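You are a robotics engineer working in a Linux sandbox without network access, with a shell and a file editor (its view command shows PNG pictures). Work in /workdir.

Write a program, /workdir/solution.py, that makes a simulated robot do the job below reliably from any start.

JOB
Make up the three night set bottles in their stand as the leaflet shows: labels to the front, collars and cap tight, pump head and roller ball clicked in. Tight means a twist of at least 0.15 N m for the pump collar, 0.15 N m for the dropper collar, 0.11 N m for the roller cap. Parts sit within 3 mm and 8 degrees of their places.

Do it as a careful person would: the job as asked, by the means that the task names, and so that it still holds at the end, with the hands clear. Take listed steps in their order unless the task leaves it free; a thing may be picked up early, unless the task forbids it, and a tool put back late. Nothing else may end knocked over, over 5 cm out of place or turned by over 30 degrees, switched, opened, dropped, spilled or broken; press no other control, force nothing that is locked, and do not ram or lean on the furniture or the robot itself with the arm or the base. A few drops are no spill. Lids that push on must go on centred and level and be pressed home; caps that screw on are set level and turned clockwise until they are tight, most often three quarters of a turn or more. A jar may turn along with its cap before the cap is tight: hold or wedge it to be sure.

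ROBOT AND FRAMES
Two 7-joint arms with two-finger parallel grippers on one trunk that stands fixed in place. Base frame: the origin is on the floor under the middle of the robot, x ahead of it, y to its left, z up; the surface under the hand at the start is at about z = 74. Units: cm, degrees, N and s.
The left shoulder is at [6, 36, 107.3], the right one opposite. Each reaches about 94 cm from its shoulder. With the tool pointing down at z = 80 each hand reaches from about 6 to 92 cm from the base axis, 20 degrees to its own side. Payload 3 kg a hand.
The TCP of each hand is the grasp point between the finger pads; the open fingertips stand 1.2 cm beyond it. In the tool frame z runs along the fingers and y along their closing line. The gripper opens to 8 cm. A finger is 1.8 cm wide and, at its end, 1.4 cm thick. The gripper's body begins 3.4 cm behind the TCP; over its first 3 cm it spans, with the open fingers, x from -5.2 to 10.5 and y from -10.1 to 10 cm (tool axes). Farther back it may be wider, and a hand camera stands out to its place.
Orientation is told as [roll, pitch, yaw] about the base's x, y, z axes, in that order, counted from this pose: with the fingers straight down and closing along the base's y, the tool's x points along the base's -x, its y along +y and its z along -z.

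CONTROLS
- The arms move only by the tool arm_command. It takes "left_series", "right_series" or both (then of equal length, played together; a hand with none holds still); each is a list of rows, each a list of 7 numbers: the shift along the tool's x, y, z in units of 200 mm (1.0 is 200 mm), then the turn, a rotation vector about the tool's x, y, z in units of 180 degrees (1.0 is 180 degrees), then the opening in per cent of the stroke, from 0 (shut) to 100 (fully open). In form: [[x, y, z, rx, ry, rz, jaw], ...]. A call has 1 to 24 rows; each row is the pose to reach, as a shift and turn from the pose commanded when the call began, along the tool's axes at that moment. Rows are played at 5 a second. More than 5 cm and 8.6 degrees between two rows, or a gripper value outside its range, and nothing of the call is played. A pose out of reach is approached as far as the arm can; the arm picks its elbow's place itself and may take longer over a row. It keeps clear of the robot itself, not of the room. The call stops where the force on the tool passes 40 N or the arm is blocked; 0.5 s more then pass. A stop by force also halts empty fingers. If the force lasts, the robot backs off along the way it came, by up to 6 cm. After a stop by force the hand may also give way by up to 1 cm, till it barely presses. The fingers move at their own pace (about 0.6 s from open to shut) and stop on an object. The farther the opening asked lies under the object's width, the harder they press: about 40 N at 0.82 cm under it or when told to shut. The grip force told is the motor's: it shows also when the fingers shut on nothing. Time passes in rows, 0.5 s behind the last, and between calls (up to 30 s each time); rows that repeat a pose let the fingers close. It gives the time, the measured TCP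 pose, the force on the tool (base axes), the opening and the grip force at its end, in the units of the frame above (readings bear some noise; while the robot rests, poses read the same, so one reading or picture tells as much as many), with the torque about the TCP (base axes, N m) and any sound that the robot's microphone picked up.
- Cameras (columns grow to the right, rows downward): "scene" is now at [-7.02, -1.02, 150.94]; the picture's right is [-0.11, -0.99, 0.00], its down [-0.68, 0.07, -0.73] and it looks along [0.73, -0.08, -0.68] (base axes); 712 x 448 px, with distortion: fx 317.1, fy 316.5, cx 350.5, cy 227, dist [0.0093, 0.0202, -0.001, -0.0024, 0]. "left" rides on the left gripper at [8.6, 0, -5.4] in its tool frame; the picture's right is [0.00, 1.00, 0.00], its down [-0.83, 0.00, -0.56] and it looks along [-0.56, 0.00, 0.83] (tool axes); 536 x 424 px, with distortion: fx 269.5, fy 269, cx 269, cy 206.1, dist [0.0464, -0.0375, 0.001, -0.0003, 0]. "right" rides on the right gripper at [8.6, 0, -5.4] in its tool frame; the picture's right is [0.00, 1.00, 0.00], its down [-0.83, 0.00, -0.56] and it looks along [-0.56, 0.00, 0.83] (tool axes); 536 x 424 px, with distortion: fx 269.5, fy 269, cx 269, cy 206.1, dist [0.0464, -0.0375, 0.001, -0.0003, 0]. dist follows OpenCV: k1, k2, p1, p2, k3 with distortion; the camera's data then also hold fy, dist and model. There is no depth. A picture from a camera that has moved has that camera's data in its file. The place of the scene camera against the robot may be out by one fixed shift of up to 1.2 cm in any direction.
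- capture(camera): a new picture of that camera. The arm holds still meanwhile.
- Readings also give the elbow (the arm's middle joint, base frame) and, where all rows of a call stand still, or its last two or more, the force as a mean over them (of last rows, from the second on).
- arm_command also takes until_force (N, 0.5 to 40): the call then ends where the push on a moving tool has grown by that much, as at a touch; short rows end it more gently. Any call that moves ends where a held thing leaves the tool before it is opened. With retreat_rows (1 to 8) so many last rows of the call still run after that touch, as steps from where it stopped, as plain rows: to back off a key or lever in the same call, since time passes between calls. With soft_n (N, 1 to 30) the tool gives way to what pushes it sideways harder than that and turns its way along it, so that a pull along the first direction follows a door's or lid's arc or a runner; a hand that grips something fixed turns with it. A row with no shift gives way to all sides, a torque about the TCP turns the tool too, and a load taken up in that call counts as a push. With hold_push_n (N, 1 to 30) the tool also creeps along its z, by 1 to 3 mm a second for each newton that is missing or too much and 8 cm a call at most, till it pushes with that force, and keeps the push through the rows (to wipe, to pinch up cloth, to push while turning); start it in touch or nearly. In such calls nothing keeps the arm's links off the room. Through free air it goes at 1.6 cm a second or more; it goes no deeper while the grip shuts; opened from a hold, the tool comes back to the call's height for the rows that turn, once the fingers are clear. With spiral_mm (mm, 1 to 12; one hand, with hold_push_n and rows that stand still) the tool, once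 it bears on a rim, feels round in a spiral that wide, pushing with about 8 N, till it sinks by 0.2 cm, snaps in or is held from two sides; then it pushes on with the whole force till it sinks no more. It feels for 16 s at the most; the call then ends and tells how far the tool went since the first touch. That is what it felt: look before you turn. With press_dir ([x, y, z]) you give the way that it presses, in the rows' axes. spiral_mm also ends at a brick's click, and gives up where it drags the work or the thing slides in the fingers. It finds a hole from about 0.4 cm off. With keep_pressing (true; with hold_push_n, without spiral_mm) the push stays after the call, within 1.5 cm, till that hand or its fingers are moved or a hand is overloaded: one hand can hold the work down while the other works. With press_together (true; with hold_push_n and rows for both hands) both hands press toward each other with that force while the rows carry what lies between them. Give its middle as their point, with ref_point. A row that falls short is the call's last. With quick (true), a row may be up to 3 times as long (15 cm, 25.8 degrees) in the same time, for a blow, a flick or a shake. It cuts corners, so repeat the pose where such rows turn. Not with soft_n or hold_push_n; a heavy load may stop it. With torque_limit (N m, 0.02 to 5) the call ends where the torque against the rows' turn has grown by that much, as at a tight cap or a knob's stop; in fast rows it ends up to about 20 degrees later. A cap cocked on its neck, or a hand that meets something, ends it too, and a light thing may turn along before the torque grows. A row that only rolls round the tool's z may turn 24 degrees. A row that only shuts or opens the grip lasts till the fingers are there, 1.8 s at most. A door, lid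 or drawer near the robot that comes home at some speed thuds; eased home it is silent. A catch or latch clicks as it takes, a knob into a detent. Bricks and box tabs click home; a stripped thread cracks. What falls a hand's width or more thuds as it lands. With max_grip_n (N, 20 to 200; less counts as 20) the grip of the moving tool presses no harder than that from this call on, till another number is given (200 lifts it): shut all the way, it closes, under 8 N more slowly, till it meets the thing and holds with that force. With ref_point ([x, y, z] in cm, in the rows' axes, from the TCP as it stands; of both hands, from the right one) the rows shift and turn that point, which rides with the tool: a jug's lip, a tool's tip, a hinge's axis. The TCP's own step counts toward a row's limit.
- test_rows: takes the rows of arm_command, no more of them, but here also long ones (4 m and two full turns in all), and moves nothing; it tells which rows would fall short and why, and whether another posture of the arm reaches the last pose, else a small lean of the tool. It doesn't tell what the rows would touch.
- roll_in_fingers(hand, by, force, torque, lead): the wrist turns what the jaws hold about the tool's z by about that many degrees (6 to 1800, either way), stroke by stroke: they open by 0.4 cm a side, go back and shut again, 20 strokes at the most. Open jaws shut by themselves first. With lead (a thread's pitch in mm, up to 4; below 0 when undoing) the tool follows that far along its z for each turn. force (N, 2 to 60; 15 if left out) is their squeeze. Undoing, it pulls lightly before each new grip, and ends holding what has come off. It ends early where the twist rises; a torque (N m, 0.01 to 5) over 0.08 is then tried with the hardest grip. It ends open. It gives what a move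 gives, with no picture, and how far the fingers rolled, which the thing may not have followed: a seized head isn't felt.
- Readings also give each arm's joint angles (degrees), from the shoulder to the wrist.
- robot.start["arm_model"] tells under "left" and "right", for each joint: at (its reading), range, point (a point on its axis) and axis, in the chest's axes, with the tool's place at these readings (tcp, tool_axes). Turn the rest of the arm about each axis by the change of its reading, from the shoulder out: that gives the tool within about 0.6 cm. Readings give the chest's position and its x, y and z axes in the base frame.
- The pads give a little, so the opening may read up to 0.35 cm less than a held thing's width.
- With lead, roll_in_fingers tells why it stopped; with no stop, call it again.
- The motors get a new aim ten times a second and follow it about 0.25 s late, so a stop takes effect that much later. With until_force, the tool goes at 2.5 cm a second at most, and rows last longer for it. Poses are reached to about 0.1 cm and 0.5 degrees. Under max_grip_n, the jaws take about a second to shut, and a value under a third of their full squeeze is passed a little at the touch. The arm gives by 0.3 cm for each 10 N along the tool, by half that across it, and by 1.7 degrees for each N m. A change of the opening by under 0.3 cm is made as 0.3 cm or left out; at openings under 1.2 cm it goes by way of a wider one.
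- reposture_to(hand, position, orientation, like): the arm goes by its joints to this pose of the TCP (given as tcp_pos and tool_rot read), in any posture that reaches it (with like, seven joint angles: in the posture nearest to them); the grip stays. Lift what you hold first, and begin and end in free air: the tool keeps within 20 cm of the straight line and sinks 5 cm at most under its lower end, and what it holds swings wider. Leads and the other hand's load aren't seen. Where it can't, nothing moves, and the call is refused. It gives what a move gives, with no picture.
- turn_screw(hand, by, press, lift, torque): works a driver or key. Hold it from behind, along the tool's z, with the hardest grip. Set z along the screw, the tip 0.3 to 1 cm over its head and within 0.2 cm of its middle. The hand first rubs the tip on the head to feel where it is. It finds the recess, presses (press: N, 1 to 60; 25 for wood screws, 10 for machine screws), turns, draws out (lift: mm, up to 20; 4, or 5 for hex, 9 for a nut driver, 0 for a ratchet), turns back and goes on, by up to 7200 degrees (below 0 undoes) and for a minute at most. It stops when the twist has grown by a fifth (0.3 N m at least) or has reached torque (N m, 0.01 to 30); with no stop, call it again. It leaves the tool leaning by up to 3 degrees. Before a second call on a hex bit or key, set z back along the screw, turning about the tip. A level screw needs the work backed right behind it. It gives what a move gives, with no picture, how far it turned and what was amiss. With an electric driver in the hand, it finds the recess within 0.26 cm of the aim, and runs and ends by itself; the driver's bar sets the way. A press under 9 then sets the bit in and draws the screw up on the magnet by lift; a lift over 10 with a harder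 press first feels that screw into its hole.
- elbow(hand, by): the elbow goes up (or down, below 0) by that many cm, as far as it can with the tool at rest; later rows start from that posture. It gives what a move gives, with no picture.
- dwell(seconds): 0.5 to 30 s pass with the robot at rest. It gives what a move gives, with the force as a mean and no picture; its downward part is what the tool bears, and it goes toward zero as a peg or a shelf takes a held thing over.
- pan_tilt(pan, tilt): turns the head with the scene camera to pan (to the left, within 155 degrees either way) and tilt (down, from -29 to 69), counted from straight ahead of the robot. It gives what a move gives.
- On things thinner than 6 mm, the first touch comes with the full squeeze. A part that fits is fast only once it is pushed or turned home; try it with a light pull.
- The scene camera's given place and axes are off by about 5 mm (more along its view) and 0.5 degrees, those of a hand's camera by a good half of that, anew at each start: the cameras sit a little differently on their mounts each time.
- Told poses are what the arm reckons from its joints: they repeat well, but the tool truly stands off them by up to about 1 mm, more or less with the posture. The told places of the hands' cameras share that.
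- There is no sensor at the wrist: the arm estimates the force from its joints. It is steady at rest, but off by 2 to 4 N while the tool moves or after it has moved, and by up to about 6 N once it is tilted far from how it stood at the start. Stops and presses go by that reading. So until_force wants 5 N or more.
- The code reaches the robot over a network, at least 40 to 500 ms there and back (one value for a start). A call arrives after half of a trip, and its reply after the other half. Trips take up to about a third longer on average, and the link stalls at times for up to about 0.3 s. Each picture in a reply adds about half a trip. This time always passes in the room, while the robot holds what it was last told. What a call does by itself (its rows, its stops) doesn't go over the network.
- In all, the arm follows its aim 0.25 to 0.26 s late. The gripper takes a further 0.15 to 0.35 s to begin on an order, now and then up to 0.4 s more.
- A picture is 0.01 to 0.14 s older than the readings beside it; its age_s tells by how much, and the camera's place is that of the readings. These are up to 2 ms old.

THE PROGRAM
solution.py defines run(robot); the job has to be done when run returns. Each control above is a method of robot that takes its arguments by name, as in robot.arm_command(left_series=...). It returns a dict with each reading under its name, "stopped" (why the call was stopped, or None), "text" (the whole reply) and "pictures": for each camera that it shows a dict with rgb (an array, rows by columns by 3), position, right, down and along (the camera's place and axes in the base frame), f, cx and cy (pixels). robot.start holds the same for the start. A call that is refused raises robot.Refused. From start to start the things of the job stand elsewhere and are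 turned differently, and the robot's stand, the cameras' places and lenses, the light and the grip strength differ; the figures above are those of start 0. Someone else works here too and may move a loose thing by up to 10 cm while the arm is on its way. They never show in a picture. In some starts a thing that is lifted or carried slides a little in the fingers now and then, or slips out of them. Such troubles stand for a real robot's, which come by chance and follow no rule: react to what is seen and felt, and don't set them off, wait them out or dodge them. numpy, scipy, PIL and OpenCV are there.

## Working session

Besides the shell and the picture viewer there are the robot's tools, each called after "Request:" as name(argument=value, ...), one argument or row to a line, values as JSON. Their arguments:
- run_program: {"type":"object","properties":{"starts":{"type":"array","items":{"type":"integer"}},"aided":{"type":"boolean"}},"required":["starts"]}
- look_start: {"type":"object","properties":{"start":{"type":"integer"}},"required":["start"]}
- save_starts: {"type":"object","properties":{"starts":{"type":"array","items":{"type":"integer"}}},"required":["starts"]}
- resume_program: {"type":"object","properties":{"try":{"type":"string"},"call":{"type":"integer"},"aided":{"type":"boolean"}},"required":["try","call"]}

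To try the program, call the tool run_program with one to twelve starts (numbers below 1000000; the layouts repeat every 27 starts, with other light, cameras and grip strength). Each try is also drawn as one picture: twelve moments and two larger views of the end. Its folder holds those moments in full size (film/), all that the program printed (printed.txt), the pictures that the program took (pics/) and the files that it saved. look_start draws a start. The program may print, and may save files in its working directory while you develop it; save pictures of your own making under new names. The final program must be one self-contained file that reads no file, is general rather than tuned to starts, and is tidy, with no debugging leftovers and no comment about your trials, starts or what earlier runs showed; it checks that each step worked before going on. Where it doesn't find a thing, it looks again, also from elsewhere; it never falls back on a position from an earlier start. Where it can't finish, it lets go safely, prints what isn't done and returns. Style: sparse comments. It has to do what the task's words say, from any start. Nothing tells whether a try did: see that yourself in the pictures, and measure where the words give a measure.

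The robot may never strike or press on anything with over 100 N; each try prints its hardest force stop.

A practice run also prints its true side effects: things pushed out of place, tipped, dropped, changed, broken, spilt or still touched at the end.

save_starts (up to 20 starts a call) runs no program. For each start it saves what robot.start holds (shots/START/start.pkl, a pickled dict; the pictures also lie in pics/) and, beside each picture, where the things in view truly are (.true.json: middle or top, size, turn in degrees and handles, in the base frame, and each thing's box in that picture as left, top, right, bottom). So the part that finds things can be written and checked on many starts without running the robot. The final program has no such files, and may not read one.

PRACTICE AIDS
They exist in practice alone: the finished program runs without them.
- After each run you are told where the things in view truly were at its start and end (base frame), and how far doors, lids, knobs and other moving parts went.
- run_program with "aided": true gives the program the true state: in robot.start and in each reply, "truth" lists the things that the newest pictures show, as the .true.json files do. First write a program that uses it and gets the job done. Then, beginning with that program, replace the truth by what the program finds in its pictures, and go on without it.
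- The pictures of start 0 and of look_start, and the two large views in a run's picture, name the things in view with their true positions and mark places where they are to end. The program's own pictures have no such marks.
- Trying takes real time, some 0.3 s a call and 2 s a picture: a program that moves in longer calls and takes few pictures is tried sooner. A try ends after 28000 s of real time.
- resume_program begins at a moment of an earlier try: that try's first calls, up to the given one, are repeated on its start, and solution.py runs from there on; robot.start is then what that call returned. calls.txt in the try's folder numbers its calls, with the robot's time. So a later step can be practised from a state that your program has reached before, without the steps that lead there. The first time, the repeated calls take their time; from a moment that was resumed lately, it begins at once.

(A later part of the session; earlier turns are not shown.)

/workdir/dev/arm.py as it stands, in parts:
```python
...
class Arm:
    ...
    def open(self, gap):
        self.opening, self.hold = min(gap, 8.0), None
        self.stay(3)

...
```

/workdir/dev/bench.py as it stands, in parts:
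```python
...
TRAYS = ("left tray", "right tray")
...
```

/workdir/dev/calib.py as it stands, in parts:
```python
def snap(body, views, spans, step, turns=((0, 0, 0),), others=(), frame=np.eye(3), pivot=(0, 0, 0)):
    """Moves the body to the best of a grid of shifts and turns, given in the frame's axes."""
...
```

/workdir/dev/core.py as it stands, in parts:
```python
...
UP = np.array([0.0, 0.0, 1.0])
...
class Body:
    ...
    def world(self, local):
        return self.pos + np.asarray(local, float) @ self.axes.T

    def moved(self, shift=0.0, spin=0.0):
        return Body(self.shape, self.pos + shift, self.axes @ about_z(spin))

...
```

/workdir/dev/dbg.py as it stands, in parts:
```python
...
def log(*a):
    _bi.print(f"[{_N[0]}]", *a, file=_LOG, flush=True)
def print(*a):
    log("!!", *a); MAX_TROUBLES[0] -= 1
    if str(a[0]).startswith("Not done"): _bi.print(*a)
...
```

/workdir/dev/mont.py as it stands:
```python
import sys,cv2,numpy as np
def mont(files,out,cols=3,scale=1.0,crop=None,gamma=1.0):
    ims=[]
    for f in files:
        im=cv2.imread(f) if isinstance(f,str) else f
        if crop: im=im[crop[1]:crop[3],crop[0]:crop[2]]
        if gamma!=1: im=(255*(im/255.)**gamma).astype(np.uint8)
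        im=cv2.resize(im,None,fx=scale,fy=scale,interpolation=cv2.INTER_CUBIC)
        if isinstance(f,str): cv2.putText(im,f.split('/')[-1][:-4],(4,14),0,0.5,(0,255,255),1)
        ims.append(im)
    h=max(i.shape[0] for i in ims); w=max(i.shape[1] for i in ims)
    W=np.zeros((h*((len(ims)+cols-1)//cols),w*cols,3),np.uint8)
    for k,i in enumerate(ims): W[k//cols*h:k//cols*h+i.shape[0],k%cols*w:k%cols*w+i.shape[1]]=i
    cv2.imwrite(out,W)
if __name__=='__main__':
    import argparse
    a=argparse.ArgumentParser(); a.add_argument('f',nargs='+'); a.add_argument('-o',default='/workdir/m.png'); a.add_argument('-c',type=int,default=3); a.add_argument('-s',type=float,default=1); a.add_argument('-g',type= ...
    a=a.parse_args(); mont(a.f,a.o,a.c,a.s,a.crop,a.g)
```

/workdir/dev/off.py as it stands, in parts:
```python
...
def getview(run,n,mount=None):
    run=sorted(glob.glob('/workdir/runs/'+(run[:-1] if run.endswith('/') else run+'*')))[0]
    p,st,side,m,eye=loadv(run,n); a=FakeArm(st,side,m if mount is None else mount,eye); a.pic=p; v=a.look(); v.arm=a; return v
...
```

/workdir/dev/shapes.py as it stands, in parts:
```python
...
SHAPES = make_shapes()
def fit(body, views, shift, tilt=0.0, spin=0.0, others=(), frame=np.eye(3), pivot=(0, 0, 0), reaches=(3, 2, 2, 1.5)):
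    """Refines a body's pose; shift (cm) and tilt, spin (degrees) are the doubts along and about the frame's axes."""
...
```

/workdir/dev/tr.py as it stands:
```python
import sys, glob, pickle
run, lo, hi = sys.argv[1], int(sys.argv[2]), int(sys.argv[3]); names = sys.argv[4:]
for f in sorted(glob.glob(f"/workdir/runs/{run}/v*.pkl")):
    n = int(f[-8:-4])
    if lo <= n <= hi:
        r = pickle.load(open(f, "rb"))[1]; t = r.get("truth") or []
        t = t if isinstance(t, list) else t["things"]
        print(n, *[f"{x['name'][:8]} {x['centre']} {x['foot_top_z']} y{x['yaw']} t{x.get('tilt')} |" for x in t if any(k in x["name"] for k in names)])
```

```bash
cd /workdir/dev; python3 tr.py 080_start9 490 520 "pump head" "bottle stand" "lotion"; python3 tr.py 080_start9 940 1100 "pump head" "bottle stand" | tail -3; grep -a "thread_left\|stroke" ../runs/080_start9/log.txt | cut -c1-170
```

```text
490 bottle s [66.2, -5.5, 75.4] [74.0, 76.8] y-91.0 t0 | lotion b [66.4, 0.9, 79.8] [74.8, 84.8] y-91.0 t0 | pump hea [74.3, 17.8, 75.3] [74.4, 76.2] y-20.0 t0 |
492 bottle s [66.2, -5.5, 75.4] [74.0, 76.8] y-91.0 t0 | lotion b [66.4, 0.9, 79.8] [74.8, 84.8] y-91.0 t0 | pump hea [74.3, 17.8, 75.3] [74.4, 76.2] y-20.0 t0 |
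494 bottle s [66.2, -5.5, 75.4] [74.0, 76.8] y-91.0 t0 | lotion b [66.4, 0.9, 79.8] [74.8, 84.8] y-91.0 t0 | pump hea [74.3, 17.8, 75.3] [74.4, 76.2] y-20.0 t0 |
496 bottle s [66.2, -5.5, 75.4] [74.0, 76.8] y-91.0 t0 | lotion b [66.4, 0.9, 79.8] [74.8, 84.8] y-91.0 t0 | pump hea [74.3, 17.8, 75.3] [74.4, 76.2] y-20.0 t0 |
498 bottle s [66.2, -5.5, 75.4] [74.0, 76.8] y-91.0 t0 | lotion b [66.4, 0.9, 79.8] [74.8, 84.8] y-91.0 t0 | pump hea [74.3, 17.8, 75.3] [74.4, 76.2] y-20.0 t0 |
505 bottle s [66.2, -5.5, 75.4] [74.0, 76.8] y-91.0 t0 | lotion b [66.4, 0.9, 79.8] [74.8, 84.8] y-91.0 t0 | pump hea [65.7, 1.0, 91.3] [90.3, 92.2] y-93.0 t0 |
515 bottle s [66.2, -5.5, 75.4] [74.0, 76.8] y-91.0 t0 | lotion b [66.3, 0.9, 79.8] [74.8, 84.8] y-91.0 t0 | pump hea [65.6, 1.0, 87.2] [86.3, 88.1] y-94.0 t1 |
517 bottle s [66.2, -5.5, 75.4] [74.0, 76.8] y-91.0 t0 | lotion b [66.3, 0.9, 79.8] [74.8, 84.8] y-91.0 t0 | pump hea [65.6, 1.0, 87.2] [86.3, 88.1] y-94.0 t1 |
520 bottle s [66.2, -5.5, 75.4] [74.0, 76.8] y-91.0 t0 | lotion b [66.3, 0.9, 79.8] [74.8, 84.8] y-91.0 t0 | pump hea [65.6, 1.0, 87.2] [86.3, 88.1] y-94.0 t1 |
940 bottle s [66.3, -5.5, 75.4] [74.0, 76.8] y-91.0 t0 | pump hea [65.7, 1.0, 87.2] [86.3, 88.1] y-96.0 t1 |
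948 bottle s [66.3, -5.5, 75.4] [74.0, 76.8] y-91.0 t0 | pump hea [65.7, 1.0, 87.2] [86.3, 88.1] y-96.0 t1 |
[225] -- stroke pump collar (90, 11, 0.5) 90 False Tz -0.04 
[420] -- stroke pump collar (120, 11, 0.8) 120 False Tz -0.08 
[442] -- stroke pump collar (150, 11, 0.3) 150 False Tz -0.13 
[443] -- thread_left pump collar 0.48 true [66.4, 0.9, 85.0] y-108.0 t0 stand -91.0 fit[0.72]
[450] -- stroke pump collar (150, 11, 0.3) 150 False Tz -0.08 
[451] -- thread_left pump collar 0.36 true [66.4, 0.9, 84.9] y102.0 t0 stand -91.0 fit[0.69]
[461] -- stroke pump collar (150, 11, 0.3) 150 False Tz 0.06 
[462] -- thread_left pump collar 0.18 true [66.4, 0.9, 84.7] y-48.0 t0 stand -91.0 fit[0.74]
[471] -- stroke pump collar (150, 11, 0.3) 150 False Tz -0.07 
[472] -- thread_left pump collar 0.06 true [66.4, 0.9, 84.6] y161.0 t0 stand -91.0 fit[0.7]
[479] -- stroke pump collar (150, 11, 0.3) 135 True Tz -0.16 
[480] -- thread_left pump collar 0.07 true [66.3, 0.9, 84.5] y27.0 t0 stand -91.0 fit[0.65]
[486] -- stroke pump collar (150, 11, 0.3) 8 True Tz -0.16 
[487] -- thread_left pump collar 0.09 true [66.4, 0.9, 84.5] y26.0 t0 stand -91.0 fit[0.41]
[590] -- stroke dropper collar (150, 11, 0.3) 100 False Tz 0.11 
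[591] -- thread_left dropper collar 0.72 true [66.2, -5.5, 83.1] y-133.0 t0 stand -91.0 fit[0.62]
[599] -- stroke dropper collar (150, 11, 0.3) 100 False Tz 0.04 
[600] -- thread_left dropper collar 0.68 true [66.2, -5.5, 83.0] y126.0 t0 stand -91.0 fit[0.56]
[609] -- stroke dropper collar (150, 11, 0.3) 100 False Tz 0.06 
[610] -- thread_left dropper collar 0.52 true [66.2, -5.5, 83.0] y27.0 t0 stand -91.0 fit[0.54]
[618] -- stroke dropper collar (150, 11, 0.3) 105 False Tz 0.15 
[619] -- thread_left dropper collar 0.43 true [66.2, -5.5, 82.9] y-78.0 t0 stand -91.0 fit[0.64]
[628] -- stroke dropper collar (150, 11, 0.3) 100 False Tz 0.04 
[629] -- thread_left dropper collar 0.37 true [66.2, -5.5, 82.8] y-178.0 t0 stand -91.0 fit[0.59]
[636] -- stroke dropper collar (150, 11, 0.3) 100 False Tz 0.16 
[637] -- thread_left dropper collar 0.30 true [66.3, -5.5, 82.7] y83.0 t0 stand -91.0 fit[0.65]
[644] -- stroke dropper collar (150, 11, 0.3) 100 False Tz -0.12 
[645] -- thread_left dropper collar 0.21 true [66.2, -5.5, 82.6] y-17.0 t0 stand -91.0 fit[0.72]
[654] -- stroke dropper collar (150, 11, 0.3) 105 False Tz 0.03 
[655] -- thread_left dropper collar 0.10 true [66.2, -5.5, 82.5] y-122.0 t0 stand -91.0 fit[0.56]
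[662] -- stroke dropper collar (150, 11, 0.3) 100 False Tz 0.32 
[663] -- thread_left dropper collar 0.10 true [66.2, -5.5, 82.5] y139.0 t0 stand -91.0 fit[0.73]
[669] -- stroke dropper collar (150, 11, 0.3) 5 True Tz 0.07 
[670] -- thread_left dropper collar 0.00 true [66.2, -5.5, 82.5] y139.0 t0 stand -91.0 fit[0.4]
[676] -- stroke dropper collar (150, 11, 0.3) 4 True Tz 0.08 
[677] -- thread_left dropper collar -0.03 true [66.2, -5.5, 82.5] y139.0 t0 stand -91.0 fit[0.57]
[881] -- stroke roller cap (150, 11, 0.25) 135 False Tz 0.19 
[882] -- thread_left roller cap 0.71 true [66.2, -11.5, 83.0] y-167.0 t0 stand -91.0 fit[0.83]
[891] -- stroke roller cap (150, 11, 0.25) 135 False Tz 0.08 
[892] -- thread_left roller cap 0.71 true [66.2, -11.5, 82.9] y59.0 t0 stand -91.0 fit[0.29]
[900] -- stroke roller cap (150, 11, 0.25) 135 False Tz 0.12 
[901] -- thread_left roller cap 0.48 true [66.2, -11.6, 82.8] y-77.0 t0 stand -91.0 fit[0.83]
[910] -- stroke roller cap (150, 11, 0.25) 135 False Tz 0.14 
[911] -- thread_left roller cap 0.46 true [66.2, -11.5, 82.7] y149.0 t0 stand -91.0 fit[0.33]
[921] -- stroke roller cap (150, 11, 0.25) 135 False Tz 0.16 
[922] -- thread_left roller cap 0.25 true [66.3, -11.6, 82.6] y13.0 t0 stand -91.0 fit[0.87]
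[930] -- stroke roller cap (150, 11, 0.25) 135 False Tz 0.06 
[931] -- thread_left roller cap 0.14 true [66.2, -11.5, 82.5] y-122.0 t0 stand -91.0 fit[0.79]
[939] -- stroke roller cap (150, 11, 0.25) 93 True Tz 0.13 
[940] -- thread_left roller cap 0.11 true [66.2, -11.5, 82.4] y146.0 t0 stand -91.0 fit[0.67]
[947] -- stroke roller cap (150, 11, 0.25) 2 True Tz 0.09 
[948] -- thread_left roller cap 0.20 true [66.2, -11.5, 82.4] y149.0 t0 stand -91.0 fit[0.63]
```

```bash
cd /workdir/dev; python3 tr.py 080_start9 517 950 "pump head" "pump collar" "pump stem" | awk '{s=""; for(i=1;i<=NF;i++) if($i ~ /^y-?[0-9]/) s=s" "$i; if(s!=p) print $1, s; p=s}'; grep -a "pump head" ../runs/069_*/log.txt ../runs/068_*/log.txt ../runs/080_*/log.txt | grep -a eyaw | grep -av inspect | sed 's/.*eyaw/eyaw/' | awk '{printf "%s ", $2}'
```

```text
517  y96.0 y25.0 y-94.0
629  y96.0 y25.0 y-95.0
655  y95.0 y25.0 y-95.0
714  y95.0 y26.0 y-95.0
931  y95.0 y26.0 y-96.0
-0.2 1.2 1.2 0.1 0.4 2.2 1.0 0.5 1.1 0.9 1.6 0.9 0.7 1.7 1.1 0.1 1.3 0.6 0.2 1.3 1.6 2.1 2.1 1.0 
```

```bash
cd /workdir/dev; cat x9.py; cat t23.py; cat lv.py; df -h /workdir | tail -1; nproc; free -g | head -2
```

```text
def start_thread(self, a):
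    LIMIT[0] = 1900
    rng = np.random.default_rng(int(a.pos[0] * 1000))
    self.inspect(a, "pump collar")
    bottle = self.things["lotion bottle"]
    log("INSPECTED", *bottle.world((0, 0, 10)), self.stand.yaw)
    A = tool_axes(self.stand.yaw + 90); X, Y = self.stand.axes[:, 0], self.stand.axes[:, 1]
    a.opening = 2.4
    P = bottle.world((0, 0, 12.95)); P[2] = a.level + 13.75
    self.travel(a, P + 3 * UP, A); a.move(P + .5 * UP, A, 1.5, until_force=10); a.settle(P, A, within=.05)
    def T(): return " ".join(f"{_TR[n]['centre'][2]} {_TR[n]['foot_top_z'][0]} {_TR[n]['foot_top_z'][1]} {_TR[n]['yaw']} {_TR[n]['tilt']}" for n in ("pump collar", "pump stem", "lotion bottle"))
    for k in range(200):
        v = a.look(); n0 = _N[0]
        b = bottle.moved(); sb = fit(b, [v], (.1, .03, .03), 0, 1, self.assembly[:1] + self.assembly[-2:], frame=self.stand.axes)
        c = self.things["pump collar"].moved(); sc = fit(c, [v], (.1, .05, .1), 2, 0, self.assembly[:-1], frame=self.stand.axes)
        bottle.pos += X * ((b.pos - bottle.pos) @ X)
        P[:2] = bottle.world((0, 0, 10))[:2]
        log("REST", k, n0, T(), "|", f"{sb:.2f} {sc:.2f}", (c.pos - b.world((0, 0, 8.75))) @ self.stand.axes, f"{c.tilt:.1f}")
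        t = _TR["pump collar"]; caught = t["centre"][2] < 85.29
        if _TR["lotion bottle"]["tilt"] > 5: break
        if t["centre"][2] > 85.55 or t["tilt"] > 8:
            log("COCKED", k); a.shift(3 * UP); self.level_collar(a); a.opening = 2.4
            self.travel(a, P + 3 * UP, A); a.move(P + .5 * UP, A, 1.5, until_force=10); a.settle(P, A, within=.05); continue
        touch = rng.random() < .25 and not caught
        dx = rng.uniform(-.09, .09); dy = rng.uniform(-.12, .12) * (rng.random() < .5); tilt = rng.uniform(-3, 3) * (rng.random() < .5); h = rng.uniform(2, 5)
        if touch: a.opening = 1.9; a.touch_down(87.3); a.shift(.3 * UP)
        a.settle(P, A, within=.04); a.grip(20); at, gap, R0 = a.pos, a.gap, a.axes
        a.shift(1.2 * UP, .6); a.look(); log("LIFT", k, _N[0], int(caught), T())
        if _TR["lotion bottle"]["centre"][2] > 79.95:
            a.shift(-1.15 * UP, .3); a.open(4.8); a.look(); log("HELD", k, T())
            Q = P - 1.75 * UP; a.move(Q + UP * .3, A, 1); a.settle(Q, A, within=.05); a.grip(20); a.shift(.5 * UP, .25)
            for j in range(20):
                a.play([(UP * .0, UP * 4)] * 2); a.look(); log("UNDO", a.yaw, a.twist, T())
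                if _TR["lotion bottle"]["centre"][2] < 79.9: break
            a.shift(-.3 * UP, .15); a.open(4.8); a.move(P + UP * .5, A); a.opening = 2.4; a.settle(P, A, within=.05); continue
        R = turn(X * tilt); foot = at - 3.2 * UP
        top = foot + R @ (3.2 * UP) + X * ((P - at) @ X + dx) + Y * dy + h * UP
        a.move(top, R @ R0, 2); a.settle(top, R @ R0, within=.04)
        f1 = a.pos + a.axes @ (R0.T @ (-3.2 * UP))
        log("DROP", k, int(touch), f"{h:.2f} {gap}", *np.round([(at - P) @ X, (at - P) @ Y, (f1 - P) @ X, (f1 - foot) @ Y, rotvec(a.axes @ R0.T) @ X, rotvec(a.axes @ A.T) @ Y, rotvec(a.axes @ A.T) @ X], 3))
        a.opening = 1.9; a.stay(1); a.opening = 2.4
        a.move(P + UP * .3, A, 2)
    raise Abort()
Job.start_thread = start_thread
src=open('t12.py').read().split("def circle")[0]
exec(src)
import re
ims=[]
def patch(name, side, view, n=(40,56)):
    _, half, *_, (width, foot, top) = BOTTLES[name]
    x,z=np.meshgrid(np.linspace(-half,half,n[0]),np.linspace(top+.5,foot-.5,n[1]))
    pts=side.world(np.c_[x.ravel(),np.full(x.size,-half),z.ravel()])
    facing=-unit(view.eye - pts.mean(0)) @ side.axes[:, 1]
    return view.sample(view.rgb,view.project(pts).reshape(n[1],n[0],2)),facing
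def row(name,body,V):
    out=[]
    for k in range(4):
        c=[patch(name,body.moved(spin=90*k),v) for v in V]; p,f=max(c,key=lambda x:x[1])
        if f>.12:
            p=cv2.resize(np.ascontiguousarray(p[...,::-1]),None,fx=2,fy=2); cv2.putText(p,f"{k} {f:.2f}",(1,10),0,.35,(0,255,255)); out.append(p)
    return out
for tag,V,T,sc in list(dataset())[:6]:
    for n in BOTTLES: ims+=row(n,T[n],V['left' if T[n].pos[1]>T['stand'].pos[1] else 'right'][:3])
for run in ('068_start3/','068_start34/','068_start16/','068_start21/'):
    L=open('/workdir/runs/'+run+'log.txt',errors='ignore').read()
    for n,name in re.findall(r"\[(\d+)\] -- sits (\w+ (?:gel )?bottle)",L)[:3]:
        caps=[int(f[-8:-4]) for f in sorted(glob.glob('/workdir/runs/'+run+'v*.pkl')) if int(f[-8:-4])<=int(n)][-2:]
        V=[getview(run,k) for k in caps]; T=truths(V[-1].arm.readings); ims+=row(name,T[name],V)
mont(ims,'/workdir/m.png',14,1,gamma=.7)
import sys,pickle,glob,numpy as np,cv2
from mont import mont
def loadv(run,n):
    p,st,side,mount,eye=pickle.load(open(f'{run}/v{n:04d}.pkl','rb')); p['rgb']=cv2.imdecode(p['rgb'],1); return p,st,side,mount,eye
if __name__=='__main__':
    import argparse
    a=argparse.ArgumentParser(); a.add_argument('run'); a.add_argument('n',nargs='+',type=int); a.add_argument('-c',type=int,default=4); a.add_argument('-s',type=float,default=1.5); a.add_argument('-g',type=float,default=.65); a.add_argument('--crop',type=int,nargs=4,default=[130,40,410,330]); a.add_argument('-o',default='/workdir/m.png')
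    a=a.parse_args(); run=sorted(glob.glob('/workdir/runs/'+a.run+'*'))[0]; ims=[]
    for n in a.n:
        im=cv2.rotate(loadv(run,n)[0]['rgb'][...,::-1],cv2.ROTATE_180)[a.crop[1]:a.crop[3],a.crop[0]:a.crop[2]].copy(); cv2.putText(im,str(n),(3,12),0,.4,(0,255,255)); ims.append(im)
    mont(ims,a.o,a.c,a.s,gamma=a.g)
/dev/vda        252G  7.4G   74G  10% /
2
               total        used        free      shared  buff/cache   available
Mem:               3           0           3           0           0           3
```

```bash
cd /workdir/dev; sed -n 1,34p t12.py | cut -c1-220; grep -a "REST" ../runs/069_start3/log.txt | head -3; grep -ac COCKED ../runs/069_*/log.txt
```

```text
FILES=['core.py','shapes.py','arm.py','calib.py','find.py','bench.py','job.py']
exec(open('off.py').read())
import re
def dataset():
    for run in sorted(glob.glob('/workdir/runs/051_start*')):
        ns=sorted(int(f[-8:-4]) for f in glob.glob(run+'/v*.pkl')); tag=run.split('/')[-1]
        m={l.split()[2]:np.array(l.split('[')[2].split(']')[0].split(),float) for l in open(run+'/log.txt') if 'CALIB' in l}
        V={'right':[getview(tag,n,m['right']) for n in ns[1:7]],'left':[getview(tag,n,m['left']) for n in ns[7:13]]}
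        T={}
        for v in V['left']+V['right']: T.update(truths(v.arm.readings))
        p=loadv(run,ns[0])[0]
        yield tag,V,T,View(p,np.zeros(6))
def circle(r,z,n=8): a=np.arange(n)*2*np.pi/n; return np.c_[r*np.cos(a),r*np.sin(a),np.full(n,z)]
if __name__=='__main__':
    P={n:np.vstack([circle(b[1]*1.1,b[2]-.1)[1::2],circle((b[3]+b[4])/2,b[5]-.1,4)]) for n,b in BOTTLES.items()}
    P.update({'pump collar':circle(1.1,1.7),'dropper collar':circle(.95,1.75),'roller cap':circle(.7,3.15),'pump head':circle(.5,1.7),'pump stem':np.vstack([circle(.8,.2),[[0,0,z] for z in (.6,1,1.4,2)]]),'pipette':np.ar
      'stand':np.array([[x,y,2.8] for x in (-9,-3,3,9) for y in (-3,0,3)]),'left serum tray':np.array([[x,y,.4] for x in (-11,-4,0,4,11) for y in (-6.5,0)]),'right serum tray':np.array([[x,y,.4] for x in (-11,-4,0,4,11) 
    S={n:[] for n in P}; S['table']=[]
    for tag,V,T,sc in dataset():
        out=[]
        for side in V:
            for v in V[side][:3]:
                lg=np.log(cv2.GaussianBlur(v.rgb.astype(np.float32),(0,0),.8)+6)
                f=np.dstack([lg[...,0]-lg[...,1],lg[...,2]-lg[...,1],lg[...,1]])
                tan=(f[...,0]>0)&(f[...,0]<.35)&(f[...,1]<-.17)&(f[...,1]>-.6)&(f[...,2]>np.log(70))
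                ref=np.median(f[tan],0); out.append(ref); f=f-ref
                S['table']+=list(f[tan][::997])
                for n in P:
                    if n in T and (T[n].pos[1]>T['stand'].pos[1])==(side=='left') or n=='stand':
                        px=v.project(T[n].world(P[n])); ok=v.inside(px)
                        if ok.any(): S[n]+=list(v.sample(f.astype(np.float32),px[ok][:,None])[:,0])
        print(tag,np.array(out)[[0,3]].round(2).tolist())
    for n,s in S.items():
        s=np.array(s); print(f'{n:18}',len(s),' | '.join(' '.join(f'{x:5.2f}' for x in np.percentile(s[:,k],[5,25,50,75,95])) for k in range(3)))
[196] REST 0 196 85.4 84.4 86.4 -79.0 2 83.1 77.9 88.4 -96.0 2 79.8 74.8 84.8 -94.0 0 | 0.77 0.59 [-0.04 -0.08  1.  ] 0.7
[208] REST 1 208 85.4 84.4 86.3 -77.0 2 83.1 77.9 88.4 -93.0 2 79.8 74.8 84.8 -94.0 0 | 0.80 0.58 [-0.04 -0.06  0.98] 0.7
[218] REST 2 218 85.4 84.4 86.3 -78.0 2 83.1 77.9 88.4 -94.0 2 79.8 74.8 84.8 -94.0 0 | 0.81 0.51 [-0.07 -0.08  1.06] 1.3
../runs/069_start0/log.txt:0
../runs/069_start11/log.txt:0
../runs/069_start14/log.txt:0
../runs/069_start16/log.txt:0
../runs/069_start19/log.txt:0
../runs/069_start2/log.txt:0
../runs/069_start21/log.txt:0
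../runs/069_start24/log.txt:16
../runs/069_start3/log.txt:0
../runs/069_start5/log.txt:0
../runs/069_start7/log.txt:0
../runs/069_start9/log.txt:0
```

```bash
cd /workdir/dev; cat off.py | cut -c1-200; grep -a "REST\|COCKED" ../runs/069_start24/log.txt | grep -a -B1 COCKED | grep -a REST | cut -c1-150
```

```text
# offline loader of program parts
import pickle,glob,os,sys,time
exec(''.join(open('/workdir/dev/'+f).read() for f in FILES))
from lv import loadv
from mont import mont
np.set_printoptions(suppress=True,linewidth=200,precision=3)
class FakeArm(Arm):
    def __init__(s,st,side,mount=None,eye=(8.6,0,-5.4)): s.hold=None; s.readings=st; s.side=side; s.sign=1 if side=='left' else -1; s.mount=np.zeros(6) if mount is None else mount; s.eye_in_tool=np.ar
    def call(s,c,**k): return {'pictures':{s.side:s.pic}}
def getview(run,n,mount=None):
    run=sorted(glob.glob('/workdir/runs/'+(run[:-1] if run.endswith('/') else run+'*')))[0]
    p,st,side,m,eye=loadv(run,n); a=FakeArm(st,side,m if mount is None else mount,eye); a.pic=p; v=a.look(); v.arm=a; return v
def oldview(f,side,mount=None):
    p,tr,st=pickle.load(open(f,'rb')); st['truth']=tr; a=FakeArm(st,side,mount); a.pic=p; v=a.look(); v.arm=a; return v
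NAMES={'bottle stand':'stand','dropper pipette':'pipette'}
def truths(st):
    t=st['truth']; out={}
    for x in (t if isinstance(t,list) else t['things']):
        n=NAMES.get(x['name'],x['name']); p=np.array(x['centre'],float); p[2]=x['foot_top_z'][0]; R=about_z(x['yaw'])
        if n=='pump head': p+=R@[0,.75,0]
        p[2]+={'pump stem':7.8,'pipette':6.0,'roller ball':.8}.get(n,0); out[n]=Body(SHAPES.get(n),p,R)
    return out
def draw(view,bodies,others=(),scale=3,crop=None,gamma=.7):
    im=(255*(view.rgb[...,::-1]/255.)**gamma).astype(np.uint8)
    im=cv2.resize(im,None,fx=scale,fy=scale,interpolation=cv2.INTER_CUBIC); allp=[np.zeros((0,2))]
    for b in bodies:
        i,px,n=view.edges_of(b,others); allp.append(px)
        for q in px: cv2.circle(im,tuple(np.round(((q+.5)*scale-.5)*8).astype(int)),6,(0,255,255),-1,cv2.LINE_AA,3)
    if crop:
        a=np.vstack(allp); c=(a.min(0)+a.max(0))/2 if len(a) else view.size/2
        x,y=np.clip(c-np.array(crop)/2,0,view.size-crop).astype(int)
        im=im[y*scale:(y+crop[1])*scale,x*scale:(x+crop[0])*scale]
    return cv2.rotate(im,cv2.ROTATE_180)
[1249] REST 61 1249 89.1 87.2 91.1 -44.0 37 87.3 82.2 92.5 -76.0 37 79.8 74.8 84.8 -87.0 0 | 0.16 0.15 [0.21 0.09 0.86] 1.1
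[1269] REST 0 1269 89.1 87.2 91.1 -43.0 36 87.3 82.2 92.5 -77.0 36 79.8 74.8 84.8 -87.0 0 | 0.65 0.11 [0.03 0.18 0.83] 1.4
[1288] REST 1 1288 74.9 74.0 75.8 -157.0 180 0.8 -1.4 3.0 -22.0 83 79.8 74.8 84.8 -87.0 0 | 0.68 0.15 [0.01 0.2  0.82] 1.1
[1307] REST 2 1307 74.9 74.0 75.8 -157.0 180 0.8 -1.4 3.0 -22.0 83 79.8 74.8 84.8 -87.0 0 | 0.72 0.14 [0.02 0.2  0.83] 1.2
[1327] REST 3 1327 74.9 74.0 75.8 -157.0 180 0.8 -1.4 3.0 -22.0 83 79.8 74.8 84.8 -87.0 0 | 0.69 0.15 [0.02 0.21 0.85] 1.6
[1348] REST 4 1348 74.9 74.0 75.8 -157.0 180 0.8 -1.4 3.0 -22.0 83 79.8 74.8 84.8 -87.0 0 | 0.66 0.17 [0.01 0.2  0.83] 1.2
[1367] REST 5 1367 74.9 74.0 75.8 -157.0 180 0.8 -1.4 3.0 -22.0 83 79.8 74.8 84.8 -87.0 0 | 0.68 0.16 [0.   0.19 0.82] 1.1
[1387] REST 6 1387 74.9 74.0 75.8 -157.0 180 0.8 -1.4 3.0 -22.0 83 79.8 74.8 84.8 -87.0 0 | 0.65 0.16 [0.01 0.2  0.82] 1.2
[1406] REST 7 1406 74.9 74.0 75.8 -157.0 180 0.8 -1.4 3.0 -22.0 83 79.8 74.8 84.8 -87.0 0 | 0.68 0.18 [0.01 0.2  0.82] 1.0
[1429] REST 8 1429 74.9 74.0 75.8 -157.0 180 0.8 -1.4 3.0 -22.0 83 79.8 74.8 84.8 -87.0 0 | 0.71 0.16 [-0.01  0.19  0.81] 1.0
[1449] REST 9 1449 74.9 74.0 75.8 -157.0 180 0.8 -1.4 3.0 -22.0 83 79.8 74.8 84.8 -87.0 0 | 0.63 0.13 [0.01 0.2  0.82] 1.2
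[1469] REST 10 1469 74.9 74.0 75.8 -157.0 180 0.8 -1.4 3.0 -22.0 83 79.8 74.8 84.8 -87.0 0 | 0.61 0.15 [0.01 0.2  0.82] 1.2
[1491] REST 11 1491 74.9 74.0 75.8 -157.0 180 0.8 -1.4 3.0 -22.0 83 79.8 74.8 84.8 -87.0 0 | 0.65 0.15 [-0.01  0.19  0.83] 1.3
[1511] REST 12 1511 74.9 74.0 75.8 -157.0 180 0.8 -1.4 3.0 -22.0 83 79.8 74.8 84.8 -87.0 0 | 0.63 0.11 [-0.    0.2   0.83] 1.2
[1530] REST 13 1530 74.9 74.0 75.8 -157.0 180 0.8 -1.4 3.0 -22.0 83 79.8 74.8 84.8 -87.0 0 | 0.67 0.15 [0.   0.21 0.84] 1.2
[1549] REST 14 1549 74.9 74.0 75.8 -157.0 180 0.8 -1.4 3.0 -22.0 83 79.8 74.8 84.8 -87.0 0 | 0.58 0.13 [-0.01  0.19  0.82] 1.2
```

```bash
cd /workdir/dev; cat > t24.py <<'EOF'
import glob,re,numpy as np
R=[]
for f in sorted(glob.glob('/workdir/runs/069_start*/log.txt')):
    last=None;rest=None
    for l in open(f,errors='ignore'):
        w=l.split()
        if len(w)>2 and w[1]=='DROP': last=[float(x) for x in w[3:]]
        if len(w)>2 and w[1]=='REST':
            z=float(w[4]); rel=(float(w[12])-float(w[17]))%22.5
            if last and z>80: R.append([last[1],last[0],z<85.29,rest,rel,last[5],last[6],z>85.55])
            last=None;rest=rel
R=np.array(R,float); print(len(R))
for lo in np.arange(2,5,.25):
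    m=(R[:,0]>=lo)&(R[:,0]<lo+.25)&(R[:,1]==0); print(f"{lo:.2f} n{m.sum()} caught {R[m,2].mean():.2f}")
for lo in np.arange(0,22.5,2.5):
    m=(R[:,3]>=lo)&(R[:,3]<lo+2.5); print(f"rel {lo} n{m.sum()} caught {R[m,2].mean():.2f} after", np.histogram(R[m,4],np.arange(0,23,2.5))[0])
EOF
python3 t24.py
cat > t25.py <<'EOF'
FILES=['core.py','shapes.py','arm.py','calib.py','find.py','bench.py','job.py']
exec(open('off.py').read())
out=[]
for f in sorted(glob.glob('/workdir/runs/069_start*/log.txt')):
    run=f.split('/')[-2]; rows=[]
    for l in open(f,errors='ignore'):
        w=l.split()
        if len(w)>2 and w[1]=='REST': rows.append((int(w[3]),float(w[4]),float(w[8])))
    res=[]
    for n,z,t in rows[:25]+[r for r in rows[25:] if r[1]>85.55][:2]:
        v=getview(run+'/',n); st=v.arm.readings['state']
        th={k:Body(SHAPES[k.split()[-1] if k in TRAYS else k],*p) for k,p in st['things'].items()}
        c=th['pump collar'].moved(); others=[th[k] for k in ('stand',*st['mounted'][:-1])]
        seat=th['lotion bottle'].world((0,0,8.75))
        c=Body(c.shape,seat+.9*UP,th['stand'].axes)
        sc=snap(c,[v],(.1,.1,(-.4,.6)),.05,others=others)
        sh=fit(c,[v],(.1,.1,.1),3,0,others)
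        res.append((z,t,sc,sh,c.pos[2]-seat[2],c.tilt))
    r=np.array(res); 
    for name,m in (('loose',(r[:,0]>85.29)&(r[:,0]<85.55)),('caught',r[:,0]<85.29),('cocked',r[:,0]>85.55)):
        if m.any(): print(run,name,m.sum(),'share',r[m,3].min().round(2),r[m,3].max().round(2),'h',r[m,4].min().round(2),np.median(r[m,4]).round(2),r[m,4].max().round(2),'tilt',r[m,5].max().round(1),r[m,1].max())
EOF
time python3 t25.py
```

```text
1179
2.00 n69 caught 0.22
2.25 n75 caught 0.20
2.50 n96 caught 0.25
2.75 n83 caught 0.23
3.00 n76 caught 0.26
3.25 n72 caught 0.32
3.50 n73 caught 0.23
3.75 n85 caught 0.20
4.00 n80 caught 0.39
4.25 n75 caught 0.31
4.50 n74 caught 0.34
4.75 n85 caught 0.31
rel 0.0 n205 caught 0.08 after [77 12  2  2  1 13 16 29 53]
rel 2.5 n46 caught 0.07 after [20  8  4  1  1  2  1  6  3]
rel 5.0 n19 caught 0.05 after [8 1 0 2 0 2 2 2 2]
rel 7.5 n15 caught 0.13 after [2 2 1 2 2 1 3 0 2]
rel 10.0 n36 caught 0.14 after [ 4  1  0  0  8 14  4  5  0]
rel 12.5 n88 caught 0.15 after [10  1  1  3  7 24 26 11  5]
rel 15.0 n139 caught 0.13 after [12  4  1  1  6 11 33 54 17]
rel 17.5 n448 caught 0.39 after [ 35   9   6   2   7  15  44 283  47]
rel 20.0 n183 caught 0.17 after [40  9  4  2  3  2 10 57 56]
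069_start0 loose 22 share 0.22 0.88 h 0.48 0.59 1.11 tilt 3.3 6.0
069_start0 caught 3 share 0.19 0.77 h 0.5 0.69 0.84 tilt 0.5 0.0
069_start11 loose 21 share 0.71 0.83 h 0.85 0.93 1.07 tilt 3.5 5.0
069_start11 caught 4 share 0.75 0.8 h 0.69 0.71 0.73 tilt 0.6 0.0
069_start14 loose 22 share 0.53 0.78 h 0.59 0.66 0.88 tilt 3.3 5.0
069_start14 caught 3 share 0.67 0.78 h 0.48 0.48 0.5 tilt 0.6 0.0
069_start16 loose 20 share 0.54 0.83 h 0.79 0.88 1.22 tilt 4.4 6.0
069_start16 caught 5 share 0.69 0.82 h 0.7 0.76 0.83 tilt 0.8 0.0
069_start19 loose 24 share 0.56 0.83 h 0.7 0.75 0.95 tilt 3.6 5.0
069_start19 caught 1 share 0.66 0.66 h 0.7 0.7 0.7 tilt 0.5 0.0
069_start2 loose 22 share 0.69 0.86 h 0.78 0.85 1.02 tilt 4.1 6.0
069_start2 caught 3 share 0.75 0.83 h 0.65 0.71 0.72 tilt 0.4 0.0
069_start21 loose 22 share 0.67 0.82 h 0.77 0.83 1.11 tilt 3.6 6.0
069_start21 caught 3 share 0.75 0.81 h 0.66 0.68 0.69 tilt 0.5 0.0
069_start24 loose 24 share 0.55 0.85 h 0.8 0.87 1.26 tilt 3.8 7.0
069_start24 caught 1 share 0.77 0.77 h 0.66 0.66 0.66 tilt 0.4 0.0
069_start24 cocked 2 share 0.16 0.22 h 0.51 0.6 0.68 tilt 0.9 37.0
069_start3 loose 20 share 0.53 0.71 h 0.84 0.91 1.01 tilt 3.2 5.0
069_start3 caught 5 share 0.56 0.64 h 0.67 0.68 0.76 tilt 0.7 0.0
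069_start5 loose 23 share 0.55 0.89 h 0.82 0.87 1.27 tilt 3.7 5.0
069_start5 caught 2 share 0.67 0.85 h 0.65 0.7 0.74 tilt 0.4 0.0
069_start7 loose 20 share 0.28 0.75 h 0.79 0.88 1.05 tilt 3.7 6.0
069_start7 caught 5 share 0.65 0.77 h 0.68 0.7 0.74 tilt 0.9 0.0
069_start9 loose 20 share 0.58 0.83 h 0.74 0.79 1.01 tilt 3.6 5.0
069_start9 caught 5 share 0.78 0.85 h 0.61 0.62 0.64 tilt 0.5 0.0
real	0m12.344s
user	0m10.089s
sys	0m1.445s
```

```bash
cd /workdir/dev; cat > t26.py <<'EOF'
import glob,re,numpy as np
R=[]
for f in sorted(glob.glob('/workdir/runs/069_start*/log.txt')):
    last=None;rest=None;lift=None;pend=None
    for l in open(f,errors='ignore'):
        w=l.split()
        if len(w)>2 and w[1]=='LIFT':
            lift=(float(w[13])-float(w[18]))%22.5
            if pend: pend.append(float(w[15])>79.95); R.append(pend); pend=None
        if len(w)>2 and w[1]=='DROP': last=[float(x) for x in w[3:]]
        if len(w)>2 and w[1]=='REST':
            z=float(w[4]); rel=(float(w[12])-float(w[17]))%22.5
            if last and z>80: pend=[last[1],last[0],z<85.29,lift,rel]
            last=None
R=np.array(R,float); print(len(R))
c=R[R[:,2]==1]
print('caught: rel after hist', np.histogram(c[:,4],np.arange(0,23,1.5))[0])
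print('H     : rel after hist', np.histogram(c[c[:,5]==1,4],np.arange(0,23,1.5))[0])
print('loose : rel after hist', np.histogram(R[R[:,2]==0,4],np.arange(0,23,1.5))[0])
m=(c[:,3]>2)&(c[:,3]<14); print([(round(x[0],1),x[3],x[4],int(x[5])) for x in c[m].tolist()])
EOF
python3 t26.py; grep -a "drop\|touched\|turned" ../runs/086*/log.txt | grep -av "arm_" | cut -c1-130 | head -20;  grep -a "drop\|touched\|turned" ../runs/087*/log.txt | grep -av "arm_" | cut -c1-130 | head -20
```

```text
1175
caught: rel after hist [ 11   0   3   0   0   0   1   2   3   5  11  28 132  55  10]
H     : rel after hist [5 0 0 0 0 0 0 0 0 0 0 0 1 3 3]
loose : rel after hist [154  51  33  10  12   8   7  20  33  54  48 142 136  96 110]
[(4.0, 4.0, 0.0, 1), (3.4, 11.5, 13.5, 0), (5.0, 12.5, 14.5, 0), (5.0, 11.0, 11.0, 0), (3.5, 5.0, 3.0, 0), (2.6, 5.0, 3.0, 0), (3.0, 3.0, 3.0, 0), (3.5, 12.0, 13.0, 0), (4.9, 11.5, 12.5, 0), (2.2, 12.5, 15.5, 0), (3.6, 11.0, 12.0, 0), (2.8, 10.5, 11.5, 0), (4.4, 8.0, 9.0, 0), (3.3, 13.0, 14.0, 0)]
[25] drop 6.7 at 8.0 rel 1.0 85.4 y-96.0 t2 | 83.1 y-94.0 t2 | b-95.0 0 
[35] drop 6.4 at 5.0 rel 18.0 85.4 y-79.0 t5 | 83.1 y-77.0 t4 | b-95.0 0 
[45] drop 3.4 at 8.5 rel 1.5 85.4 y-80.0 t2 | 83.1 y-71.0 t2 | b-95.0 0 
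[55] drop 4.7 at 10.5 rel 14.5 85.4 y-57.0 t2 | 83.1 y-58.0 t2 | b-95.0 0 
[65] drop 3.3 at 8.5 rel 8.5 85.2 y-64.0 t0 | 82.9 y-64.0 t1 | b-95.0 0 
[73]   turned -0.01 False rel 21.0 85.2 y-134.0 t1 | 82.9 y-74.0 t2 | b-95.0 1 
  dropper collar [70.6, -18.9, 75.3] y-84.0 t0 
[29] drop shove at 3.0 sed its limit at 50 N (the rea rel 18.5 85.4 y-133.0 t2 | 83.1 y-98.0 t2 | b-94.0 0 
[42] drop shove at 6.0 sed its limit at 70 N (the rea rel 6.0 85.4 y-66.0 t2 | 83.1 y-88.0 t2 | b-94.0 0 
[55] drop shove at 7.0 sed its limit at 47 N (the rea rel 10.0 85.4 y-70.0 t1 | 83.1 y-84.0 t1 | b-94.0 0 
[69] drop shove at 10.0 sed its limit at 63 N (the rea rel 14.0 85.4 y-139.0 t1 | 83.1 y-81.0 t1 | b-95.0 0 
[82] drop shove at 5.0 sed its limit at 51 N (the rea rel 11.0 85.4 y-52.0 t2 | 83.1 y-83.0 t2 | b-94.0 0 
[96] drop shove at 7.0 sed its limit at 56 N (the rea rel 8.0 85.4 y-59.0 t2 | 83.1 y-87.0 t2 | b-95.0 0 
[109] drop shove at 8.0 sed its limit at 54 N (the rea rel 12.0 85.4 y-48.0 t2 | 83.1 y-83.0 t2 | b-95.0 0 
[119] drop 2.2 at 6.0 rel 6.0 85.4 y-55.0 t2 | 83.1 y-88.0 t2 | b-94.0 0 
[127] drop 2.2 at 10.0 rel 10.0 85.2 y-51.0 t0 | 82.9 y-84.0 t1 | b-94.0 0 
[135]   touched 1.32 rel 10.0 85.2 y-51.0 t0 | 82.9 y-84.0 t1 | b-94.0 0 
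[143]   turned -0.05 False rel 1.0 85.2 y-96.0 t1 | 82.9 y-94.0 t2 | b-95.0 1 
  dropper collar [70.6, -18.9, 75.3] y-84.0 t0 
```

```bash
cd /workdir/runs; grep -a "!!" 05[2-9]*/log.txt 06*/log.txt 07*/log.txt 080*/log.txt | sed 's/:\[[0-9]*\]//' | sort | uniq -c | sort -k2 | cut -c1-150 | head -50; grep -a "check_load .* True" 06[89]*/log.txt 080*/log.txt | cut -c1-170
```

```text
      1 052_start3/log.txt !! Not done: pump collar, pump head, pipette, dropper collar, roller ball, roller cap
      5 052_start3/log.txt !! the pump collar doesn't find its thread
      1 052_start3/log.txt !! the pump collar doesn't get tight
      1 052_start34/log.txt !! Not done: pump head, pipette, dropper collar, roller ball, roller cap
      3 052_start34/log.txt !! the lotion bottle doesn't sit right
      3 052_start34/log.txt !! the pump collar doesn't find its thread
      1 052_start34/log.txt !! the pump collar doesn't get tight
      3 052_start34/log.txt !! the pump head can't be found
      2 052_start34/log.txt !! the pump head doesn't go in
      1 052_start34/log.txt !! the pump head doesn't sit right
      1 052_start34/log.txt !! the pump head is no longer where it was
      1 068_start16/log.txt !! Not done: serum bottle, eye gel bottle, pump stem, pump collar, pump head, pipette, dropper collar, roller ball, roller
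      4 068_start16/log.txt !! the serum bottle doesn't sit right
      2 068_start16/log.txt !! the serum bottle slipped out of the fingers
      2 068_start21/log.txt !! the pump collar doesn't find its thread
      1 068_start21/log.txt !! the pump stem doesn't sit right
      4 068_start21/log.txt !! the serum bottle doesn't sit right
      1 068_start3/log.txt !! Not done: pump collar, pump head, pipette, dropper collar, roller ball, roller cap
      3 068_start3/log.txt !! the left arm was stopped: stopped in row 2 (left hand): the force on the tool changed by as much as was asked; the comma
      1 068_start3/log.txt !! the left arm was stopped: stopped in row 3 (left hand): the force on the tool changed by as much as was asked; the comma
      1 068_start3/log.txt !! the pump collar doesn't find its thread
      1 068_start3/log.txt !! the pump collar isn't on its thread
      1 068_start34/log.txt !! Not done: serum bottle, eye gel bottle, pump stem, pump collar, pump head, pipette, dropper collar, roller ball, roller
      6 068_start34/log.txt !! the serum bottle doesn't sit right
      1 069_start24/log.txt !! the left arm was stopped: stopped in row 6 (left hand): the force on the tool changed by as much as was asked; the comm
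      1 080_start16/log.txt !! Not done: pump collar, pump head, pipette, dropper collar, roller ball, roller cap
      1 080_start16/log.txt !! the grip missed the pump stem
      2 080_start16/log.txt !! the left arm doesn't get to its place
      1 080_start16/log.txt !! the left arm was stopped: stopped in row 4 (left hand): the force on the tool changed by as much as was asked; the comm
      1 080_start16/log.txt !! the left arm was stopped: stopped in row 6 (left hand): the force on the tool changed by as much as was asked; the comm
      1 080_start16/log.txt !! the pump collar doesn't find its thread
      1 080_start24/log.txt !! the pump collar doesn't find its thread
      1 080_start24/log.txt !! the pump collar has moved
      1 080_start24/log.txt !! the pump collar is no longer where it was
      1 080_start3/log.txt !! the eye gel bottle slipped out of the fingers
      1 080_start3/log.txt !! the pump collar doesn't find its thread
      1 080_start9/log.txt !! the roller ball doesn't click in
      1 080_start9/log.txt !! the roller ball doesn't go in
      1 080_start9/log.txt !! the stand has moved
068_start16/log.txt:[45] -- check_load stand True [70.35  1.27 77.05] e[ 0.15  0.07 -0.15] eyaw 0.4 tilt 0.7/0 fit[0.45]
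068_start21/log.txt:[169] -- check_load serum bottle True [66.91 -4.44 78.91] e[-0.09  0.06  0.11] eyaw -90.3 tilt 0.6/0 fit[0.71]
068_start21/log.txt:[225] -- check_load serum bottle True [66.74 -4.16 79.56] e[-0.06  0.34  0.16] eyaw 179.9 tilt 1.8/1 fit[0.31]
080_start9/log.txt:[714] -- check_load roller ball True [ 74.27 -42.97  79.33] e[ 0.17 -0.07  0.03] tilt 2.0/5 fit[0.58]
```

```bash
cd /workdir/runs; grep -a -B14 -A22 "eye gel bottle slipped" 080_start3/log.txt | cut -c1-210 | sed -n 1,60p; grep -a -B12 "serum bottle slipped" 068_start16/log.txt | cut -c1-190 | grep -av capture | sed -n 1,30p
```

```text
[101]   190s l arm_1  p[73.24 -0.67 87.77] r[0.0, -0.1, 50.9] F[-1.0, -0.8, 0.6] Tz-0.07 g4.81/0.2
[102]   194s l arm_17  p[76.99 23.04 88.35] r[-0.1, 0.1, -45.1] F[-0.4, -0.6, -0.1] Tz-0.13 g4.81/0.0
[103]   capture left
[104]   197s l arm_11  p[77.42 24.44 88.4 ] r[0.0, -0.1, 15.4] F[-1.8, -0.7, 2.3] Tz0.0 g4.81/0.0
[105]   capture left
[105] -- measure eye gel bottle [76.04 24.   74.48] e[ 0.04 -0.    0.08] eyaw 0.4 tilt 0.0/0 fit[0.59] like[0.43]
[106]   202s l arm_21  p[75.98 23.94 84.15] r[0.0, 0.1, -101.8] F[0.6, 0.6, 0.2] Tz0.08 g4.0/0.1
[107]   capture left
[107] -- still_there eye gel bottle True fit[0.52]
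[108]   204s l arm_6 {'until_force': 10} p[76.12 24.01 79.85] r[0.1, 0.1, -101.6] F[-0.2, 0.4, 1.7] Tz0.02 g4.0/0.1
[109]   205s l arm_2  p[76.01 23.98 79.46] r[0.1, 0.1, -101.6] F[-1.1, -2.2, 1.3] Tz-0.02 g4.0/0.1
[110]   207s l arm_4 {'max_grip_n': 30} p[76.01 23.99 79.47] r[0.2, -0.4, -101.6] F[-1.5, -0.6, 2.5] Tz-0.04 g2.59/32.1
[111]   208s l arm_1  p[75.96 24.   80.43] r[0.2, -0.4, -101.6] F[-2.0, -1.1, 2.0] Tz-0.06 g2.59/31.6
[111] -- pick eye gel bottle left yaw -102 pitch -0 gap 2.59
[112]   CALL FAILED arm_command the eye gel bottle slipped out of the fingers
[112] !! the eye gel bottle slipped out of the fingers
[112] == let_go
[113]   211s l arm_3  p[76.05 24.03 87.37] r[0.2, -0.4, -101.6] F[-0.2, -0.2, -0.7] Tz-0.15 g1.0/0.0
[114]   212s l arm_3  p[75.98 24.02 90.42] r[0.2, -0.4, -101.6] F[-1.4, -0.6, 0.6] Tz0.01 g1.0/0.0
[114] == fit_part eye gel bottle
[115]   216s l arm_16  p[73.77 -2.16 85.83] r[0.0, 0.0, -12.7] F[-0.8, 0.8, 1.6] Tz0.0 g1.0/0.0
[116]   capture left
[117]   219s l arm_12  p[73.26 -0.83 85.64] r[-0.2, -0.1, 51.5] F[0.0, 2.9, 1.2] Tz-0.03 g1.0/0.2
[118]   capture left
[118] -- track_stand True [72.85  4.12 74.02] e[ 0.05 -0.08  0.02] eyaw 0.2 tilt 0.0/0 fit[0.51]
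[118] -- inspect eye gel bottle 
[119]   220s l arm_1  p[73.2  -0.81 86.59] r[-0.1, -0.1, 51.4] F[-1.3, 0.1, 1.6] Tz-0.08 g1.0/0.0
[120]   224s l arm_17  p[77.17 23.1  88.48] r[0.0, -0.1, -45.0] F[-2.3, -1.6, 1.9] Tz-0.06 g1.0/0.1
[121]   capture left
[122]   227s l arm_11  p[77.34 24.26 88.45] r[-0.1, 0.0, 15.2] F[-2.9, -3.0, -0.3] Tz-0.1 g1.0/0.1
[123]   capture left
[123] -- measure eye gel bottle [76.04 24.19 74.49] e[ 0.04 -0.01  0.09] eyaw 1.0 tilt 0.0/0 fit[0.62] like[0.43]
[124]   232s l arm_20  p[76.11 24.2  84.29] r[0.2, 0.2, -100.1] F[-1.7, 1.5, 0.0] Tz0.08 g4.0/0.1
[125]   capture left
[125] -- still_there eye gel bottle True fit[0.48]
[126]   234s l arm_6 {'until_force': 10} p[75.95 24.24 79.74] r[-0.4, 0.1, -99.9] F[-0.5, -1.6, 2.7] Tz0.04 g4.0/0.0
[127]   235s l arm_2  p[76.04 24.21 79.48] r[-0.4, 0.1, -99.9] F[-0.2, 0.2, 2.5] Tz-0.11 g4.0/0.1
[128]   237s l arm_4 {'max_grip_n': 30} p[76.05 24.23 79.49] r[-0.4, 0.1, -99.9] F[0.0, 0.2, 2.7] Tz-0.1 g2.59/31.7
[120] -- measure serum bottle [70.4   1.19 74.99] e[ 0.1  -0.01  0.19] eyaw -88.5 tilt 0.8/0 fit[0.54] like[0.38]
[121]   236s l arm_18  p[70.28  1.22 85.49] r[0.7, -0.2, -85.8] F[1.1, 0.1, -1.0] Tz-0.1 g4.5/0.1
[122] -- still_there serum bottle True fit[0.38]
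[123]   238s l arm_6 {'until_force': 10} p[70.39  1.3  81.27] r[0.7, -0.7, -85.6] F[-0.1, 0.3, -0.5] Tz-0.08 g4.5/0.0
[124]   240s l arm_2  p[70.3   1.18 80.84] r[0.6, -0.6, -85.6] F[-0.4, -0.5, -0.8] Tz-0.04 g4.5/0.0
[125]   241s l arm_2  p[70.29  1.19 80.92] r[0.6, -0.7, -85.6] F[0.1, -1.4, -1.4] Tz-0.07 g4.5/0.1
[126]   243s l arm_4 {'max_grip_n': 30} p[70.29  1.18 80.94] r[0.6, -0.7, -85.6] F[-0.7, -1.6, -1.1] Tz-0.07 g3.13/29.1
[127]   244s l arm_1  p[70.27  1.18 81.83] r[0.6, -0.7, -85.6] F[-0.4, -0.3, -2.0] Tz-0.1 g3.13/29.2
[127] -- pick serum bottle left yaw -86 pitch -1 gap 3.13
[127] == put_down
[128]   CALL FAILED arm_command the serum bottle slipped out of the fingers
[128] !! the serum bottle slipped out of the fingers
--
[343]   692s l arm_11  p[79.24 28.36 89.28] r[-0.3, 0.1, 15.0] F[1.1, -0.8, -0.8] Tz-0.04 g4.21/0.1
[344] -- measure serum bottle [77.98 27.97 74.39] e[ 0.08  0.07 -0.01] eyaw 89.6 tilt 0.4/0 fit[0.58] like[0.3]
[345]   697s l arm_19  p[78.05 27.99 84.97] r[0.0, 12.8, -88.2] F[1.0, -2.7, -2.9] Tz0.11 g4.61/0.2
[346] -- still_there serum bottle True fit[0.69]
[347]   700s l arm_6 {'until_force': 10} p[77.96 27.88 80.77] r[0.0, 12.3, -88.6] F[0.2, 0.2, 0.1] Tz0.02 g4.61/0.0
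[348]   701s l arm_2  p[77.99 27.88 80.49] r[0.0, 12.3, -88.6] F[1.3, -1.0, -0.2] Tz0.09 g4.61/0.1
[349]   703s l arm_4 {'max_grip_n': 30} p[77.98 27.87 80.48] r[0.0, 12.3, -88.6] F[1.2, -0.9, -0.2] Tz0.08 g3.2/29.2
[350]   704s l arm_1  p[77.92 27.89 81.41] r[-0.1, 12.3, -88.6] F[-0.4, -2.1, -3.1] Tz0.08 g3.2/29.1
[350] -- pick serum bottle left yaw -89 pitch 12 gap 3.2
[351]   CALL FAILED arm_command the serum bottle slipped out of the fingers
[351] !! the serum bottle slipped out of the fingers
```

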